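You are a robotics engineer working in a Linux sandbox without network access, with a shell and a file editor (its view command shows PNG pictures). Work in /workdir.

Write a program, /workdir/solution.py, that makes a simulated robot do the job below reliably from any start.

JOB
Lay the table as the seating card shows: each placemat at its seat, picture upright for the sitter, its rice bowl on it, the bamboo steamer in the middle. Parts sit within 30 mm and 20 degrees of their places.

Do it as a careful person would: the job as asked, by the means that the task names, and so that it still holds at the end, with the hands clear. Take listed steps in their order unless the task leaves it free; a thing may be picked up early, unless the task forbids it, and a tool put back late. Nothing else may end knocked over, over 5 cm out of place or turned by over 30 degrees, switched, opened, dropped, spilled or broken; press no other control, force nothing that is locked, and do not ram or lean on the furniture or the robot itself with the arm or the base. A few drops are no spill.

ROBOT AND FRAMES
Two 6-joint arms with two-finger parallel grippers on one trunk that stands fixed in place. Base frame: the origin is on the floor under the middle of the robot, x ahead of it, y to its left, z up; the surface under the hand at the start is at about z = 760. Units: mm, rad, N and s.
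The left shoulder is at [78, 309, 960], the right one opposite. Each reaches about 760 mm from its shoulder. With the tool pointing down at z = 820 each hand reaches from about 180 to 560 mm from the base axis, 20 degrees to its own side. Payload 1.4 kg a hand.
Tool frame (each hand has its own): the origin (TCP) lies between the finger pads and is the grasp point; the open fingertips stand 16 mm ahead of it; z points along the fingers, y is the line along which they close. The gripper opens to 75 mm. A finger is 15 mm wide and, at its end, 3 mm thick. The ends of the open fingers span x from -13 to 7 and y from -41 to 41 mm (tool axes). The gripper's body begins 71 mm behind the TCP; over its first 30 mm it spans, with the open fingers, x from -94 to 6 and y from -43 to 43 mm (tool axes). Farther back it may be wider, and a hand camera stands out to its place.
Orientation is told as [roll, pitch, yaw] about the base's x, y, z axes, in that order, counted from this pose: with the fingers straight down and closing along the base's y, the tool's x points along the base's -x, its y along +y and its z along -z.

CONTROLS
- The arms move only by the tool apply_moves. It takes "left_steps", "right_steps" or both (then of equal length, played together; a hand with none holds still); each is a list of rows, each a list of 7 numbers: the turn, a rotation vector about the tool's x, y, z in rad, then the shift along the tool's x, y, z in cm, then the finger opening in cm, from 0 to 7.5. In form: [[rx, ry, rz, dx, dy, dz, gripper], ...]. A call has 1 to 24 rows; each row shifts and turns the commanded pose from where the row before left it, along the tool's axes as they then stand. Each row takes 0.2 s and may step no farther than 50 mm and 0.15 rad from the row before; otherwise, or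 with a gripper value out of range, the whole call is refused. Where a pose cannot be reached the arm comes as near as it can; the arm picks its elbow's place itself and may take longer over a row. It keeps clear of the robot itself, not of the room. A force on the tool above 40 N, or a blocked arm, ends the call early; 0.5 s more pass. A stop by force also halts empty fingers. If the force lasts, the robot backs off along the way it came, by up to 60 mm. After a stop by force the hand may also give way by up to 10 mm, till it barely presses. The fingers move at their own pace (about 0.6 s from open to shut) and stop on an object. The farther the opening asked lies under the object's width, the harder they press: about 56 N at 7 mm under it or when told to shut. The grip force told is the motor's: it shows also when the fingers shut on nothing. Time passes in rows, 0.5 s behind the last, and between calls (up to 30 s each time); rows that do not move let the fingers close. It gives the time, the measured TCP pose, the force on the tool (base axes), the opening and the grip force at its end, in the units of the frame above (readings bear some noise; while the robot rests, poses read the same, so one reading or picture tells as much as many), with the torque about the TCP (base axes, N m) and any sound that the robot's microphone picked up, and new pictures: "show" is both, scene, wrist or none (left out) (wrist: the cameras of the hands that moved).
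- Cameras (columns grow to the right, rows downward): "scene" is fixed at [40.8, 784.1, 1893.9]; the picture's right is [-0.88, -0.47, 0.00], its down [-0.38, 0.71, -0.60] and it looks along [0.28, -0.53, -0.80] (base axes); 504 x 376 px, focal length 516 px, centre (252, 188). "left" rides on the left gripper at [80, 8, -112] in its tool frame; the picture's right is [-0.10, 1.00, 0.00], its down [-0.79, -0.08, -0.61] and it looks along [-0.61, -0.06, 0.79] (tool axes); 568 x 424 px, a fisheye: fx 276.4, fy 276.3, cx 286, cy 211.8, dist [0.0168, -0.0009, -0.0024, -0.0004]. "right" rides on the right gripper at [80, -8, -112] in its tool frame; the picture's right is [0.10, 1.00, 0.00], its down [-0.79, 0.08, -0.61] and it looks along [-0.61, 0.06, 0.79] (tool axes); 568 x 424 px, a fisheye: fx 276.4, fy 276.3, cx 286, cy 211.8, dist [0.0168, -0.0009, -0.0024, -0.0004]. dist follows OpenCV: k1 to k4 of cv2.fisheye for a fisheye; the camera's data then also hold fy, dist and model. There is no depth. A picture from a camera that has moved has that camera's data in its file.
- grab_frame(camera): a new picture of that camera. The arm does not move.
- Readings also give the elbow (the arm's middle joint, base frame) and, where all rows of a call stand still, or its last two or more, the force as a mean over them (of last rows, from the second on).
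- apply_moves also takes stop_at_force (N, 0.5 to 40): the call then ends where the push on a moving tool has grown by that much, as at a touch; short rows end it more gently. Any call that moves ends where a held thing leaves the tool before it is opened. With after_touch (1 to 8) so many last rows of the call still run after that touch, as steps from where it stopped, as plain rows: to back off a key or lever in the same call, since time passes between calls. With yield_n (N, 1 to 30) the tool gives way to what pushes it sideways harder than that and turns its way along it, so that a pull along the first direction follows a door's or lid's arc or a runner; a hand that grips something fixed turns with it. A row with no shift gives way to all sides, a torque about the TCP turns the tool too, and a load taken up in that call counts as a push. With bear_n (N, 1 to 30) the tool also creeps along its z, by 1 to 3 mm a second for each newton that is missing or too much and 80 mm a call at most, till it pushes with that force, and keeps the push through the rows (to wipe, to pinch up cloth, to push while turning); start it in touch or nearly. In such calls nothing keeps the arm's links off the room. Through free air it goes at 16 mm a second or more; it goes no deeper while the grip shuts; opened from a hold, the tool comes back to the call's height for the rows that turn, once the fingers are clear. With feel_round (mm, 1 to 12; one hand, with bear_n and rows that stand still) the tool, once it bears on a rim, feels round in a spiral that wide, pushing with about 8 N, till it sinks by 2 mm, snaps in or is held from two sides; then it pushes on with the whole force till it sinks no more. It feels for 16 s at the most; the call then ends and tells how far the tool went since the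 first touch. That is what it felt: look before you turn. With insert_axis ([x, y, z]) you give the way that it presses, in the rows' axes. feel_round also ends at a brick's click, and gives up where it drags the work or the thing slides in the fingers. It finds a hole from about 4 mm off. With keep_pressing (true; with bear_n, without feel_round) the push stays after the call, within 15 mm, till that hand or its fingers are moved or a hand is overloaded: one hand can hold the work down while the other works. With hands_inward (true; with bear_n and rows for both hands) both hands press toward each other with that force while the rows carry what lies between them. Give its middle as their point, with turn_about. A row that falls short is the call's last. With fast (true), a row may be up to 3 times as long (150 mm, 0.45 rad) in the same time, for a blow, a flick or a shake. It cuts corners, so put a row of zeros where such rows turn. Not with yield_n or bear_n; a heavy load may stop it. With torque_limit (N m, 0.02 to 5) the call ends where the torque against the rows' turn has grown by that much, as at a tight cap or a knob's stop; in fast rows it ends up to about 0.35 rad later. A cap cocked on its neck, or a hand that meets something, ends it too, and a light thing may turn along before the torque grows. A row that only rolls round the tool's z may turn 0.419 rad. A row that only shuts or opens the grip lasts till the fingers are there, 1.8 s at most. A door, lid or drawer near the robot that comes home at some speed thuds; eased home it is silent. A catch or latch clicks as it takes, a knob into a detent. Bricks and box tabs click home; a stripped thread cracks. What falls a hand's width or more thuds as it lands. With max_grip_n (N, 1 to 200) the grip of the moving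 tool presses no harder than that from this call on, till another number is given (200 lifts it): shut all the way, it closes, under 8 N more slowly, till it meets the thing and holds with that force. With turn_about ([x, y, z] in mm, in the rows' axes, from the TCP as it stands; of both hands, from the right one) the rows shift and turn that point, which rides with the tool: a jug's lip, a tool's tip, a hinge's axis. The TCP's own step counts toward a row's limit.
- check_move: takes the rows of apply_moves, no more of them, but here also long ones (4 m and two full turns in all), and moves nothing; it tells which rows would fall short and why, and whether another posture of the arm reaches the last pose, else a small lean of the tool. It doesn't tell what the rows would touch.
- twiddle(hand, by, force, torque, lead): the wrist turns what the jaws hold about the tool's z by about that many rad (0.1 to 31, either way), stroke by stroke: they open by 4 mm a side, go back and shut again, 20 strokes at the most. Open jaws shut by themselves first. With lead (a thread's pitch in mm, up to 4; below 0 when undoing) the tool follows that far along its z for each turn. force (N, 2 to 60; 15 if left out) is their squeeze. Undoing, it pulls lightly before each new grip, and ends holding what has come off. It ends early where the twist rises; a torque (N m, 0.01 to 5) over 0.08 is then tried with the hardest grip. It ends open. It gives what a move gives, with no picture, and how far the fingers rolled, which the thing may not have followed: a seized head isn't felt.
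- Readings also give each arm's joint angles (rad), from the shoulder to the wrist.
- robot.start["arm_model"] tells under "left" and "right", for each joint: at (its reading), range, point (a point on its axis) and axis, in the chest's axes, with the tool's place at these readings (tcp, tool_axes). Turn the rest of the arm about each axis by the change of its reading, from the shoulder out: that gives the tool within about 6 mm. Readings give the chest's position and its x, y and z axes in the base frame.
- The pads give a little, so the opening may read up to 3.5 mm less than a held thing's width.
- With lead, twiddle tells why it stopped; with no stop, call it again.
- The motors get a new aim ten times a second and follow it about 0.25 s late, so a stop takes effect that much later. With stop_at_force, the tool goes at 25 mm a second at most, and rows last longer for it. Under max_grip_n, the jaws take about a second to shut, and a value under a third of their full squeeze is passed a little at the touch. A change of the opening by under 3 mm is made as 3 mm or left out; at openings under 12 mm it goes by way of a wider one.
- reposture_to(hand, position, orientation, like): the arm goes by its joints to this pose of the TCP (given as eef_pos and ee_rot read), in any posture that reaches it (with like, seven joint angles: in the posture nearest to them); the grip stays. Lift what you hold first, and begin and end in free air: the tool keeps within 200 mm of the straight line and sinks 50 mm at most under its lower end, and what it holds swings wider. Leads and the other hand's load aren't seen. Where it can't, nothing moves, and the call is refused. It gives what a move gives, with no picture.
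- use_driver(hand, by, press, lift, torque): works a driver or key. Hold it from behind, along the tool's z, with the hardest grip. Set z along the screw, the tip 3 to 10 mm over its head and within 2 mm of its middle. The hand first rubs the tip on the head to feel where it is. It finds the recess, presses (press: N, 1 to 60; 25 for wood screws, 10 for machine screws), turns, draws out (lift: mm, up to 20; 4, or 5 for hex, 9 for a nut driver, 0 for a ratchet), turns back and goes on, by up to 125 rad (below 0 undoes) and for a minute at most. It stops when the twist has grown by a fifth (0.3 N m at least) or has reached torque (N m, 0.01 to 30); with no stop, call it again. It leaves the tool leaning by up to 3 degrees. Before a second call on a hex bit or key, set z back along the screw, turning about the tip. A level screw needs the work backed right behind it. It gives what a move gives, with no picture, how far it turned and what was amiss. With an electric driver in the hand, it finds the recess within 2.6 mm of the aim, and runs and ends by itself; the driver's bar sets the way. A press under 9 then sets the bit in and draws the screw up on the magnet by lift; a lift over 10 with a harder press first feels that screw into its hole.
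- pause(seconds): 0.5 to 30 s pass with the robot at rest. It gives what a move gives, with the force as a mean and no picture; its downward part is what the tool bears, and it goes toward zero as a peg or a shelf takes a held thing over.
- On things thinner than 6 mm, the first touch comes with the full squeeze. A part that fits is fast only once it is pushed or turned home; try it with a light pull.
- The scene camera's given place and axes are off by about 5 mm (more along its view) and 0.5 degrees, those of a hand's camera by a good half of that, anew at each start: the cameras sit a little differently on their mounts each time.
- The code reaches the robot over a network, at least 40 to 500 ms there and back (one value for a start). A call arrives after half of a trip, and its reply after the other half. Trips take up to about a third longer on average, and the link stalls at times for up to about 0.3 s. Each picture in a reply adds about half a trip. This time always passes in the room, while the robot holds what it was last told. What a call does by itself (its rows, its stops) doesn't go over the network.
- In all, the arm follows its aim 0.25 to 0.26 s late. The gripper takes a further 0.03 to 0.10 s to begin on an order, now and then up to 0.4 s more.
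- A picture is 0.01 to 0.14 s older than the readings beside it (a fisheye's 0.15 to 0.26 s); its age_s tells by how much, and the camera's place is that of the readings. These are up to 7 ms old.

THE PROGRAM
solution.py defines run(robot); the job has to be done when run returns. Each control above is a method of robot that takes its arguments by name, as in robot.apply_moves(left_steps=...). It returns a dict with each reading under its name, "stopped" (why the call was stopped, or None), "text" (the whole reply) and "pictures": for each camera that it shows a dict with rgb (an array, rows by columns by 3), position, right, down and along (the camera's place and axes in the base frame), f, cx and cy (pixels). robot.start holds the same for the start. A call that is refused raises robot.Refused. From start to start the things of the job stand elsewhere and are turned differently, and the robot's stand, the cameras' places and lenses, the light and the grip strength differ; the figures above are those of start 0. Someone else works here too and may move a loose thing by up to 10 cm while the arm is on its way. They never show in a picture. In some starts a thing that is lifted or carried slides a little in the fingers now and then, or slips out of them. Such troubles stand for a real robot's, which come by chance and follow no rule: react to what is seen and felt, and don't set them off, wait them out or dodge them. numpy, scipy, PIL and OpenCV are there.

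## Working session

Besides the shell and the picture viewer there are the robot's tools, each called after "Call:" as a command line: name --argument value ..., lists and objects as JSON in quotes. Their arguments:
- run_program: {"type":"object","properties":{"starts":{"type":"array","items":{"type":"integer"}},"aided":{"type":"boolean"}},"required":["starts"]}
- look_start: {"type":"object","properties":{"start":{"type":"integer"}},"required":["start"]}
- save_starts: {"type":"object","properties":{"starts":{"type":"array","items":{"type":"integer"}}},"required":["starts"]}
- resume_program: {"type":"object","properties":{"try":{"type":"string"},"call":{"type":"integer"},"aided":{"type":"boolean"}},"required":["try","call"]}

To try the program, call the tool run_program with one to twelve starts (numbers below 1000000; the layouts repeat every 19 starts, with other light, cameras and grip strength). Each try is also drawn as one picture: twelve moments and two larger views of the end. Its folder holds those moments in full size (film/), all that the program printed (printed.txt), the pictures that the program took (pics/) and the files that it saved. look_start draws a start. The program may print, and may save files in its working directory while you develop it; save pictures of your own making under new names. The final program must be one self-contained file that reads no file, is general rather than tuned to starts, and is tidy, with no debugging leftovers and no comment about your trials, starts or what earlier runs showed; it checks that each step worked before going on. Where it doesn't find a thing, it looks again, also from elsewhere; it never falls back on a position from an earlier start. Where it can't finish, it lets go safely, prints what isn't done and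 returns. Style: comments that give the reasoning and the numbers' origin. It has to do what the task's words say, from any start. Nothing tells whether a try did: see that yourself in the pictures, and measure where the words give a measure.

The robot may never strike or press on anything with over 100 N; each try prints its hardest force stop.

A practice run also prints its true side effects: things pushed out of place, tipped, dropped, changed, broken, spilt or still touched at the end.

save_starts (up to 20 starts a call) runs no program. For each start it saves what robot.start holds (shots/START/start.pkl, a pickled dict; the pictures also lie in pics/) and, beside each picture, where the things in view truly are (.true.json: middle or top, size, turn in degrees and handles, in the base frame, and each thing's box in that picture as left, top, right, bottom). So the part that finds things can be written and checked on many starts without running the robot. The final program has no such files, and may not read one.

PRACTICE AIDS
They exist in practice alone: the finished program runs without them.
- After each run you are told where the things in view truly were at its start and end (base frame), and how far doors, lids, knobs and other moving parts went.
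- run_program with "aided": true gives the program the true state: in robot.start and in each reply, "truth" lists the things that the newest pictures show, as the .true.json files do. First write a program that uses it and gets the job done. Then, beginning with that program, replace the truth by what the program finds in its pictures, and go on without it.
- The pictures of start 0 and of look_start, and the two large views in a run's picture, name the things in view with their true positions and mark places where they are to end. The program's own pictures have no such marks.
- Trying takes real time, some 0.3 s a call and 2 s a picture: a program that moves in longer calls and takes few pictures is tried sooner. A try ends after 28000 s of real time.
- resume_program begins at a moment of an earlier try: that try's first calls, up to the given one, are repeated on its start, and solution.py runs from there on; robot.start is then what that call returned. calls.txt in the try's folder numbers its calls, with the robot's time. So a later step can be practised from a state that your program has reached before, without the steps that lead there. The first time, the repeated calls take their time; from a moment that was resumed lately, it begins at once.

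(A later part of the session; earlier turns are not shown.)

```bash
cd /workdir
for r in 029_start3 029_start1 029_start12; do grep -B5 HINDERED runs/$r/dbg.txt | grep -v "look#\|hover\|bare\|^--" | sed "s/\"[a-z]* joints allow[^\"]*\",//; s/(the readings are.*one'\]/]/" | cut -c1-260 | head -24; done; python3 dev/brief.py runs/029_start3 | cut -c1-150 | sed 's/ERR.*/ERR/' | grep -v HIND
```

```text
STEP 16 c271 t450 peel a mat off r dog[ 491 -149]a-45/1 to [ 592. -125.]  press [51. 51.] rho 72 move [137. -30.] tilt 0.65 rolls [-1. -1.]
  slide err [-24.  -4.] lead [21. -5.] z 758
  HINDERED ['time: 465.3',  'stops so far: 1, the hardest at 40 N', 'stopped in row 5 (right hand): the force on the tool passed its limit at 40 N ] [ 621. -106.  774.] [ 633. -123.  750.] [ 21.  63.  57. 143.  -3. -55.]
STEP 17 c284 t474 peel a mat off r dog[ 487 -145]a-39/1 to [ 589. -121.]  press [48. 48.] rho 68 move [137. -30.] tilt 0.65 rolls [-1. -1.]
  slide err [-24.  -4.] lead [21. -5.] z 758
  HINDERED ['time: 490.0',  'stops so far: 2, the hardest at 40 N', 'stopped in row 5 (right hand): the force on the tool passed its limit at 40 N ] [ 614. -102.  778.] [ 626. -121.  750.] [ 22.  62.  59. 143.  -3. -55.]
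  slide err [-13.   0.] lead [-16.   5.] z 762
  slide err [-9. -3.] lead [-26.   7.] z 762
  slide err [-10.  -2.] lead [-32.   8.] z 763
  slide err [-6. -2.] lead [-39.   9.] z 764
  HINDERED ['time: 764.3', "right hand out of reach, approached as far as the arm can: row 1 (row 1: the arm would meet the robot's body; short by 19.0 mm and 0.035 rad)",  'stops so far: 2, the hardest at 40 N'] [ 231. -123.  779.] [ 160. -102.  766.] [ 58.  
STEP 1 c36 t73 park a bowl r bowl[ 347 -484] to [ 333. -567.]  
  grasp [-1. -0. -1.] width 11.7
  HINDERED ['time: 90.4',  'stopped in row 6 (right hand): the held thing left the tool; the commanded pose is now the measured one'] [ 292. -611.  834.] [ 296. -607.  840.] [-59.  46.  62. 185.  20. -16.]
STEP 9 c159 t305 peel a mat off r brown[545 -64]a-78/4 to [ 628. -113.]  press [75.  0.] rho 75 move [  70. -109.] tilt 0.65 rolls [-1. -1.]
  slide err [-15.  -6.] lead [ 12. -18.] z 764
  slide err [-5. -7.] lead [ -0. -23.] z 764
  HINDERED ['time: 323.1',  'stops so far: 1, the hardest at 40 N', 'stopped in row 3 (right hand): the force on the tool passed its limit at 40 N ] [ 685. -159.  785.] [ 678. -197.  755.] [ 14.  69.  44. 143.  -3. -59.]
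STEP 10 c173 t332 peel a mat off r brown[546 -61]a-78/4 to [ 635. -116.]  press [72.  0.] rho 72 move [  76. -118.] tilt 0.60 rolls [-1. -2.]
  slide err [-16.  -7.] lead [ 12. -18.] z 765
  HINDERED ['time: 349.5',  'stops so far: 2, the hardest at 40 N', 'stopped in row 5 (right hand): the force on the tool passed its limit at 40 N ] [ 667. -130.  784.] [ 662. -172.  754.] [ 17.  65.  53. 146.  -3. -85.]
STEP 27 c449 t756 drag a mat to its seat r cat[ 382 -156]a-42 to [277. -81.] turn -42 press [  0. -75.] rho 75 move [-163.  105.] tilt 0.00 rolls [-1.  0.]
  slide err [-19.  -6.] lead [-14.   9.] z 765
  slide err [-10.  -3.] lead [-29.   7.] z 764
  HINDERED ['time: 771.7', "right hand out of reach, approached as far as the arm can: row 4 (row 4: the arm would meet the robot's body; short by 14.0 mm and 0.07 rad)", "right joints allow a turn about the tool's z of: [1.396, 0.0]"] [ 231. -136.  780.] [ 18
table [516 -60] 3.70 [700 1240] [[0, 3], [1, 3], [0, 1, 2, 3], [0, 3], [0, 1], [0, 1], [0, 3]]
card [-11 -498 -11 501 -243 2 144 280 144 -277] [-27 2] [7 5 7 7 8]
card view right 470 [0] (([768, -126]), 1.71) True
MAP bowl[275 352] bowl[261 190] brown[462 -84]a-105/4 rabbit[513 24]a-24/1 dog[493 -147]/1 mat[474 -161] mat[517 37] bowl[257 -490] bowl[263 -238] bow

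0 c12 t17 park l bowl[494 279] to [321 478]  => h [-5 -4] #6 l bowl[317 488]d[-4 10] #7 r
1 c32 t59 park r bowl[257 -485] to [300 -595]  => h [3 4] #9 r bowl[307 -583]d[7 13]
2 c48 t83 park r steamer[491 -399] to [318 -404]  => h [-0 -5] #11 r dog[501 -142]/1d[8 5] steamer[332 -406]d[14 -2]
3 c64 t108 card r card to (([785, -127]), 6.08)  => h None 
   card (([781, -122]), 5.02) expected [785 -127] 6.08
4 c75 t129 card r card to (([790, -126]), 7.85)  => h None 
   card (([789, -121]), 7.28) expected [790 -126] 7.85 #16 l brown[457 -86]a-105/4d[-5 -10] dog[492 -152]/1d[-9 -11]
5 c89 t156 peel r brown[457 -86]a-105/4 to [328 -29] rho 62 tilt 0.25 => h None #18 r bowl[251 190]d[-10 0] brown[334 2]a-81d[7 32] dog[493 -152]a-48/
6 c106 t184 peel r rabbit[513 22]a-21/1 to [563 -15] rho 80 tilt 0.65 => h None #20 r rabbit[528 13]a-36/1d[-35 28] mat[525 22]d[8 -15] #21 r
7 c122 t210 peel r rabbit[529 9]a-36/1 to [579 -27] rho 84 tilt 0.60 => h None #23 r rabbit[554 8]a-48/1d[-25 35] #24 r
8 c138 t240 peel l rabbit[555 5]a-48/1 to [626 81] rho 74 tilt 0.65 => h None #26 l rabbit[614 -1]a-99/1d[-13 -83] pink[527 23]a-0d[1 3] 
   card (([789, -121]), 7.31) expected [789 -121] 7.28 #28 l
9 c160 t280 peel l rabbit[610 -2]a-99/1 to [610 194] rho 60 tilt 0.55 => h None #30 l rabbit[626 197]a-108d[16 4]
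10 c175 t305 TURN l rabbit[626 197]a-108 to [541 322] turn -64 rho 75 tilt 0.30 => h None #32 l rabbit[539 344]a-39d[-2 22]
11 c191 t328 drag l rabbit[539 344]a-39 to [473 439] turn -39 rho 75 tilt 0.20 => h None #34 l rabbit[465 459]a-9d[-8 20] #35 l
12 c208 t354 drag l pink[527 24]a-0 to [642 228] turn -0 rho 15 tilt 0.40 => h None #37 l pink[628 206]a-3d[-14 -22]
13 c223 t377 drag l pink[628 206]a-3 to [642 228] turn -3 rho 64 tilt 0.25 => h None #39 l pink[649 231]a-0d[8 3] #40 l
14 c238 t399 drag l rabbit[465 458]a-9 to [473 439] turn -9 rho 75 tilt 0.20 => h None #42 l rabbit[476 440]a-3d[4 1] #43 r
15 c254 t421 peel r dog[491 -150]a-45/1 to [587 -151] rho 75 tilt 0.60 => h None #45 r dog[490 -149]a-42/1d[-97 2] #46 r
16 c271 t450 peel r dog[491 -149]a-45/1 to [592 -125] rho 72 tilt 0.65 => h None 
17 c284 t474 peel r dog[487 -145]a-39/1 to [589 -121] rho 68 tilt 0.65 => h None 
18 c297 t499 peel r dog[486 -140]a-36/1 to [596 -117] rho 65 tilt 0.65 => h None #54 r dog[484 -138]a-30/1d[-112 -21] #55 r
19 c314 t528 peel r dog[484 -139]a-33/1 to [572 -58] rho 61 tilt 0.60 => h None #57 r dog[577 -57]a-9/1d[5 2] cat[473 -167]a-63d[0 0] #58 r
20 c329 t554 peel r dog[578 -57]a-9/1 to [635 -272] rho 60 tilt 0.45 => h None #60 r dog[657 -274]a12d[22 -2] 
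   card (([790, -121]), 7.44) expected [789 -121] 7.31
21 c346 t582 drag r dog[657 -274]a12 to [537 -558] turn 12 rho 52 tilt 0.35 => h None #63 r dog[523 -536]a-27d[-14 22] #64 l
22 c367 t615 drag r brown[334 2]a-81 to [628 -89] turn -39 rho 52 tilt 0.65 => h None #66 r brown[637 -86]a-36d[9 3] 
   card (([791, -123]), 7.06) expected [790 -121] 7.44
23 c388 t650 drag r brown[637 -86]a-36 to [667 -328] turn -39 rho 64 tilt 0.65 => h None #69 r brown[655 -295]a6d[-12 33] 
   card (([792, -121]), 7.38) expected [791 -123] 7.06
24 c408 t679 drag r brown[655 -295]a6 to [669 -328] turn 6 rho 75 tilt 0.30 => h None #72 r brown[670 -323]a-0d[1 5] 
   card (([794, -123]), 7.89) expected [792 -121] 7.38 #74 r
25 c425 t702 TURN r dog[523 -537]a-27 to [532 -460] turn -27 rho 75 tilt 0.20 => h None #76 r dog[544 -452]a-3d[12 8]
26 c439 t722 drag r dog[544 -452]a-3 to [537 -558] turn -3 rho 35 tilt 0.20 => h None #78 r dog[540 -555]a-3d[3 2] #79 r
27 c456 t746 drag r cat[474 -164]a-63 to [273 -74] turn -62 rho 75 tilt 0.00 => h None 
28 c472 t773 set r bowl[307 -583] to [675 -324]  => h [3 2] #84 r bowl[688 -325]d[13 -1]
29 c489 t806 set r bowl[688 -325] to [674 -325]  => h [-0 -7] #86 r bowl[682 -337]d[8 -12]
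30 c505 t834 set r bowl[682 -337] to [666 -312]  => h [-0 -8] #88 r bowl[682 -325]d[16 -13] #89 l bowl[275 351]d[8 -10] bowl[316 488]d[10 -13]
31 c524 t868 set l bowl[316 488] to [647 231]  => h [-1 4] #91 l bowl[654 239]d[7 8] #92 r
32 c544 t904 set r bowl[261 -238] to [539 -557]  => h [3 -3] #94 r bowl[549 -561]d[10 -4] #95 l
33 c564 t940 set l bowl[273 351] to [473 439]  => h [-1 1] #97 l bowl[474 431]d[0 -9] #98 l
34 c582 t972 set l bowl[253 188] to [272 -72]  => h [0 -1] #100 l bowl[275 -80]d[2 -8] #101 r
35 c601 t1005 set r steamer[327 -406] to [497 -61]  => h [0 1] #103 r bowl[682 -329]d[-0 -9] #104 r bowl[275 -72]d[0 9] #105 r #106 r #107 l #108 l 
   END bowl[472 430] bowl[275 -72] brown[670 -323]a-0 rabbit[475 439]a-3 dog[540 -556]a-3 cat[272 -66]a-6 pink[650 230]a-0 bowl[681 -326] bowl[549 -56
   GOALS {'dog': [537.0, -558.0], 'rabbit': [473.0, 439.0], 'cat': [273.0, -74.0], 'pink': [642.0, 228.0], 'brown': [677.0, -327.0]} middle [489 -61] 
```

```bash
cd /workdir; ls dev dev/src runs; wc -l dev/src/*
```

```text
dev:
D.pkl
V.pkl
a.png
aided.py
brief.py
build.sh
build_x.sh
cam.py
cards.pkl
ds.py
e1.py
e2.py
e3.py
e40.py
ed.py
kin.py
logtail.py
m0.png
m1.png
mkds.py
mkds2.py
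mock.py
mockall.sh
mont.py
src
src_028
src_ctx4
t1.py
t10.py
t11.py
t12.py
t13.py
t14.py
t15.py
t16.py
t17.py
t18.py
t19.py
t2.py
t20.py
t21.py
t22.py
t23.py
t24.py
t25.py
t26.py
t27.py
t28.py
t29.py
t3.py
t30.py
t31.py
t32.py
t33.py
t34.py
t35.py
t36.py
t37.py
t38.py
t39.py
t4.py
t40.py
t41.py
t42.py
t43.py
t5.py
t6.py
t7.py
t8.py
t9.py
tables.pkl
tr.py
xl2.py
xlib.py

dev/src:
p1_base.py
p2_view.py
p3_find.py
p4_arm.py
p5_scene.py
p6_acts.py
p7_look.py
p8_job.py

runs:
002_start1
003_start0
004_start0
005_start0
006_start0
007_start0
008_start0
009_start0
010_start0
011_start0
012_start0
013_start0
014_start0
015_start0
016_start0
017_start0
018_start1
019_start0
019_start1
019_start2
019_start3
020_start1
020_start10
020_start12
020_start15
020_start16
020_start18
020_start2
020_start4
020_start5
020_start8
021_start0
022_start0
023_start0
024_start0
025_start0
025_start12
025_start16
025_start4
025_start7
025_start8
026_start0
027_start0
028_start0
028_start4
029_start1
029_start12
029_start3
029_start5
030_start0
   63 dev/src/p1_base.py
  191 dev/src/p2_view.py
  311 dev/src/p3_find.py
  156 dev/src/p4_arm.py
  193 dev/src/p5_scene.py
  316 dev/src/p6_acts.py
  163 dev/src/p7_look.py
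  388 dev/src/p8_job.py
 1781 total
```

```bash
cd /workdir; cat dev/src/p1*.py dev/src/p2*.py
```

```text
import re

import cv2
import numpy as np
from scipy.optimize import least_squares, linear_sum_assignment
from scipy.sparse import coo_matrix
from scipy.sparse.csgraph import dijkstra
from scipy.spatial.transform import Rotation

TOP = 760.0                      # height of the table top
TABLE_SIZE = (700.0, 1240.0)     # depth and width as measured; its place is fitted in every run
MAT_R, MAT_H = 85.0, 4.0         # sizes of the things, mm
BOWL_R, BOWL_H = 57.0, 58.0
STEAMER_R, STEAMER_H = 88.0, 52.0
PLATE_X, PLATE_Y, PLATE_Z = 165.0, 410.0, 842.0     # the plate that carries the arms
SIDE = {"left": 1, "right": -1}
UP = np.array([0.0, 0.0, 1.0])
QUARTER = np.pi / 2


def norm(v):
    return np.linalg.norm(v, axis=-1)


def dot(a, b):
    return (a * b).sum(-1)


def unit(v):
    return v / (norm(v)[..., None] + 1e-9)


def towards(angle):
    return np.stack([np.cos(angle), np.sin(angle)], -1)


def bearing(v):
    return np.arctan2(v[..., 1], v[..., 0])


def wrap(angle):
    return (angle + np.pi) % (2 * np.pi) - np.pi


def at_height(xy, z):
    xy = np.asarray(xy, float)
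    return np.concatenate([xy, np.broadcast_to(z, xy.shape[:-1])[..., None]], -1)


def turn(rotvec):
    return Rotation.from_rotvec(rotvec).as_matrix()


def spin(xy, angle):
    c, s = np.cos(angle), np.sin(angle)
    return np.asarray(xy) @ np.array([[c, s], [-s, c]])


def segment_distance(xy, a, b):
    share = np.clip(dot(xy - a, b - a) / (dot(b - a, b - a) + 1e-9), 0, 1)
    return norm(xy - a - share[..., None] * (b - a))


# ---------------------------------------------------------------- pictures and the table

# Outline of the open left hand in its own picture, with 8 px to spare; the right is its mirror image.
HAND_OUTLINE = np.array([(212, 168), (232, 172), (236, 290), (352, 285), (344, 160), (366, 158), (392, 192),
                         (462, 245), (487, 302), (440, 365), (432, 400), (410, 424), (190, 424), (160, 395),
                         (158, 360), (108, 305), (140, 243), (190, 200)])
CORNERS = np.array([(1, 1), (1, -1), (-1, -1), (-1, 1)]) / 2


def side_planes(corners, eye):
    """For each side of a rectangle its ends as seen from the eye, and the normal of their plane, pointing outward."""
    first, second = corners - eye, np.roll(corners, -1, 0) - eye
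    return unit(first), unit(second), -unit(np.cross(first, second))


class Table:
    """The top as a rectangle: middle, turn, depth (away from the robot) and width."""

    def __init__(self, values):
        self.values = np.array(values, float)
        self.middle, self.yaw, self.size = self.values[:2], self.values[2], self.values[3:]

    def to_base(self, local):
        return self.middle + spin(local, self.yaw)

    def margin(self, xy):
        """How far inside the nearest edge a point lies."""
        return (self.size / 2 - np.abs(spin(xy - self.middle, -self.yaw))).min(-1)

    def edge_planes(self, eye):
        return side_planes(at_height(self.to_base(CORNERS * self.size), TOP), eye)


class View:
    """One picture and the camera's pose.

    A hand camera's pose as told is off by some degrees about the fingertips. Most of that stays the same
    in the axes of the wrist (the arm's bias); the rest (change) is fitted to the table's edges in each picture.
    """

    def __init__(self, picture, arm=None):
        self.rgb = np.asarray(picture["rgb"], np.float32)
        self.told = (np.array(picture["position"], float),
                     np.array([picture["right"], picture["down"], picture["along"]], float))
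        hand = self.hand = arm and arm.hand
        roll = posture_of(hand, arm.pos, arm.rot)[5] if arm else 0.0
        self.rolled = abs(roll) > 0.5       # the bias is learnt with little roll, and holds less well with more
        self.pivot, self.frame = (arm.pos, about(2, roll) @ arm.rot.T) if arm else self.told
        self.bias = arm.bias if arm else np.zeros(6)
        self.doubt = np.repeat([3.5, 0.012] if arm else [5.0, 0.008], 3)     # mm and rad
        self.shift_pose(np.zeros(6))
        self.focal = np.array([picture["f"], picture.get("fy", picture["f"])])
        self.centre = np.array([picture["cx"], picture["cy"]])
        self.dist = picture["dist"] if hand else (1 / 3, 2 / 15, 17 / 315, 62 / 2835)     # a pinhole: the series of tan
        height, width = self.rgb.shape[:2]
        rows, columns = np.indices((height, width))
        self.clear = (np.hypot(columns - self.centre[0], rows - self.centre[1]) < 304).astype(np.uint8)   # lens's rim
        self.clear[:2] = self.clear[-2:] = self.clear[:, :2] = self.clear[:, -2:] = 0
        if hand:
            outline = HAND_OUTLINE if hand == "left" else HAND_OUTLINE * (-1, 1) + (width, 0)
            cv2.fillPoly(self.clear, [outline.astype(np.int32)], 0)
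        # The wood is far redder than anything on or around it, in light and in shade.
        soft = cv2.GaussianBlur(self.rgb, (0, 0), 0.8)
        red = (soft[..., 0] - soft[..., 1]) / (soft[..., 0] + 15)
        reddish = red[(red > 0.38) & (self.clear > 0)]
        self.wood = red / (np.median(reddish) if len(reddish) > 500 else 0.53)
        self.edges = {}

    def bend(self, angle):
        return 1 + sum(k * angle ** (2 * i + 2) for i, k in enumerate(self.dist))

    def project(self, points):
        q = (points - self.eye) @ self.axes.T
        angle = np.minimum(np.arctan2(norm(q[..., :2]), q[..., 2]), 1.4)
        return self.centre + self.focal * unit(q[..., :2]) * (angle * self.bend(angle))[..., None]

    def own_rays(self, pixels):
        """Unit rays in the camera's own axes."""
        q = (pixels - self.centre) / self.focal
        angle = norm(q)
        for _ in range(5):
            angle = norm(q) / self.bend(angle)
        return at_height(unit(q) * np.sin(angle)[..., None], np.cos(angle))

    def sample(self, image, points):
        """The image's values where these points (rows by columns by 3) show."""
        pixels = self.project(points).astype(np.float32)
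        return cv2.remap(image, pixels[..., 0], pixels[..., 1], cv2.INTER_LINEAR)

    def shift_pose(self, change):
        shift, swing = (self.bias + change).reshape(2, 3) @ self.frame
        self.change, rot = change, turn(swing)
        self.eye, self.axes = self.pivot + rot @ (self.told[0] - self.pivot) + shift, self.told[1] @ rot.T

    def red_patches(self):
        """Masks of the larger patches that are about as red as the wood, the largest first."""
        mask = cv2.morphologyEx((self.wood > 0.55).astype(np.uint8), cv2.MORPH_OPEN, np.ones((3, 3)))
        _, labels, stats, _ = cv2.connectedComponentsWithStats(mask * self.clear, connectivity=4)
        areas = stats[1:, cv2.CC_STAT_AREA]
        return [(labels == 1 + i).astype(np.uint8) for i in np.argsort(-areas) if areas[i] > 1000]

    def border_of(self, mask):
        """Points on the sharp border of a red patch, to a part of a pixel, and the way inward at each."""
        border = (mask > cv2.erode(mask, np.ones((3, 3)))) & (cv2.erode(self.clear, np.ones((5, 5))) > 0)
        soft = cv2.GaussianBlur(self.wood, (0, 0), 1.0)
        slope = np.stack(np.gradient(soft)[::-1], -1)[border]
        sharp = norm(slope) > 0.08                  # the border of a glare is much softer than an edge
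        slope, pixels, level = slope[sharp], np.argwhere(border)[sharp, ::-1], soft[border][sharp]
        return pixels + slope * ((0.5 - level) / norm(slope) ** 2)[:, None], unit(slope)

    def find_edges(self, table, slack):
        """Collect rays along each edge of the table, within slack (rad) of where it is expected."""
        self.edges = {}
        patches = self.red_patches()
        if not patches:
            return
        pixels, inward = self.border_of(patches[0])
        own = self.own_rays(pixels)
        rays = own @ self.axes
        outward = unit(self.own_rays(pixels - inward) @ self.axes - rays)
        crossing = self.eye + rays * ((PLATE_Z - self.eye[2]) / np.minimum(rays[:, 2], -1e-3))[:, None]
        outward[(crossing[:, 0] < PLATE_X + 12) & (np.abs(crossing[:, 1]) < PLATE_Y + 20)] = 0   # the plate's edge
        rng = np.random.default_rng(0)
        for edge, (first, second, normal) in enumerate(zip(*table.edge_planes(self.eye))):
            near = ((np.abs(rays @ normal) < slack) & (outward @ normal > 0.9)
                    & (np.cross(rays, first) @ normal > -slack) & (np.cross(second, rays) @ normal > -slack))
            if near.sum() < 25 or normal[2] < -0.12:      # seen from outside, the top's side passes for the top
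                continue
            pairs = rays[near][rng.integers(near.sum(), size=(2, 150))]
            trials = unit(np.cross(*pairs))
            trials = (trials * np.sign(trials @ normal)[:, None])[np.abs(trials @ normal) > np.cos(slack)]
            if not len(trials):
                continue
            off = rays[near] @ trials.T * self.focal[0]
            # An edge has no wood beyond it: that tells it from the foot of the card.
            best = ((np.abs(off) < 0.8).sum(0) - (off > 3).sum(0)).argmax()
            on = np.abs(off[:, best]) < 1.0
            if on.sum() >= 25:
                # Two points stand for the line: the means of its halves.
                line = own[near][on]
                order = (line @ self.axes @ (second - first)).argsort()
                self.edges[edge] = unit(np.array([half.mean(0) for half in np.array_split(line[order], 2)]))

    def misfit(self, table):
        """Distances of the found edges from the table's, in units of their error (a third of a pixel)."""
        normals = table.edge_planes(self.eye)[2]
        return {edge: rays @ self.axes @ normals[edge] * self.focal[0] * 3 for edge, rays in self.edges.items()}

    def strain(self, table):
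        return sum(part @ part for part in [self.change / self.doubt, *self.misfit(table).values()])

    def strain_without(self, edge, table):
        def misfits(x):
            self.shift_pose(x * self.doubt)
            return np.concatenate([x] + [part for other, part in self.misfit(table).items() if other != edge])

        return least_squares(misfits, np.zeros(6), method="lm").cost


def fit_views(views, table=None):
    """Correct the views' poses by the table's edges. If the table isn't given, find it and the arms' biases too."""
    unknown = table is None

    def apply(x):
        # Each number counts in units of its doubt. The table is looked for in front of the robot.
        for view, change in zip(views, x[:6 * len(views)].reshape(-1, 6)):
            if unknown and view.hand:
                view.bias = x[-12:].reshape(2, 6)[int(view.hand == "left")] * np.repeat([3.0, 0.05], 3)
            view.shift_pose(change * view.doubt)
        return Table([535, 0, 0, *TABLE_SIZE] + x[-17:-12] * [100, 100, 0.2, 3, 3]) if unknown else table

    def misfits(x):
        fitted = apply(x)
        return np.concatenate([x] + [part for view in views for part in view.misfit(fitted).values()])

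    x = np.zeros(6 * len(views) + 17 * unknown)
    for slack in (0.2, 0.08, 0.04) if unknown else (0.06, 0.025):
        fitted = apply(x)
        for view in views:
            view.find_edges(fitted, slack)
        # Drop what can't be an edge: the one whose loss helps most, while the view fits badly.
        while True:
            x = least_squares(misfits, x, method="lm", max_nfev=8 * len(x)).x
            fitted = apply(x)
            worst = max(views, key=lambda view: view.strain(fitted))
            if worst.strain(fitted) < 22 or not worst.edges:
                break
            del worst.edges[min(worst.edges, key=lambda edge: worst.strain_without(edge, fitted))]
    return fitted
```

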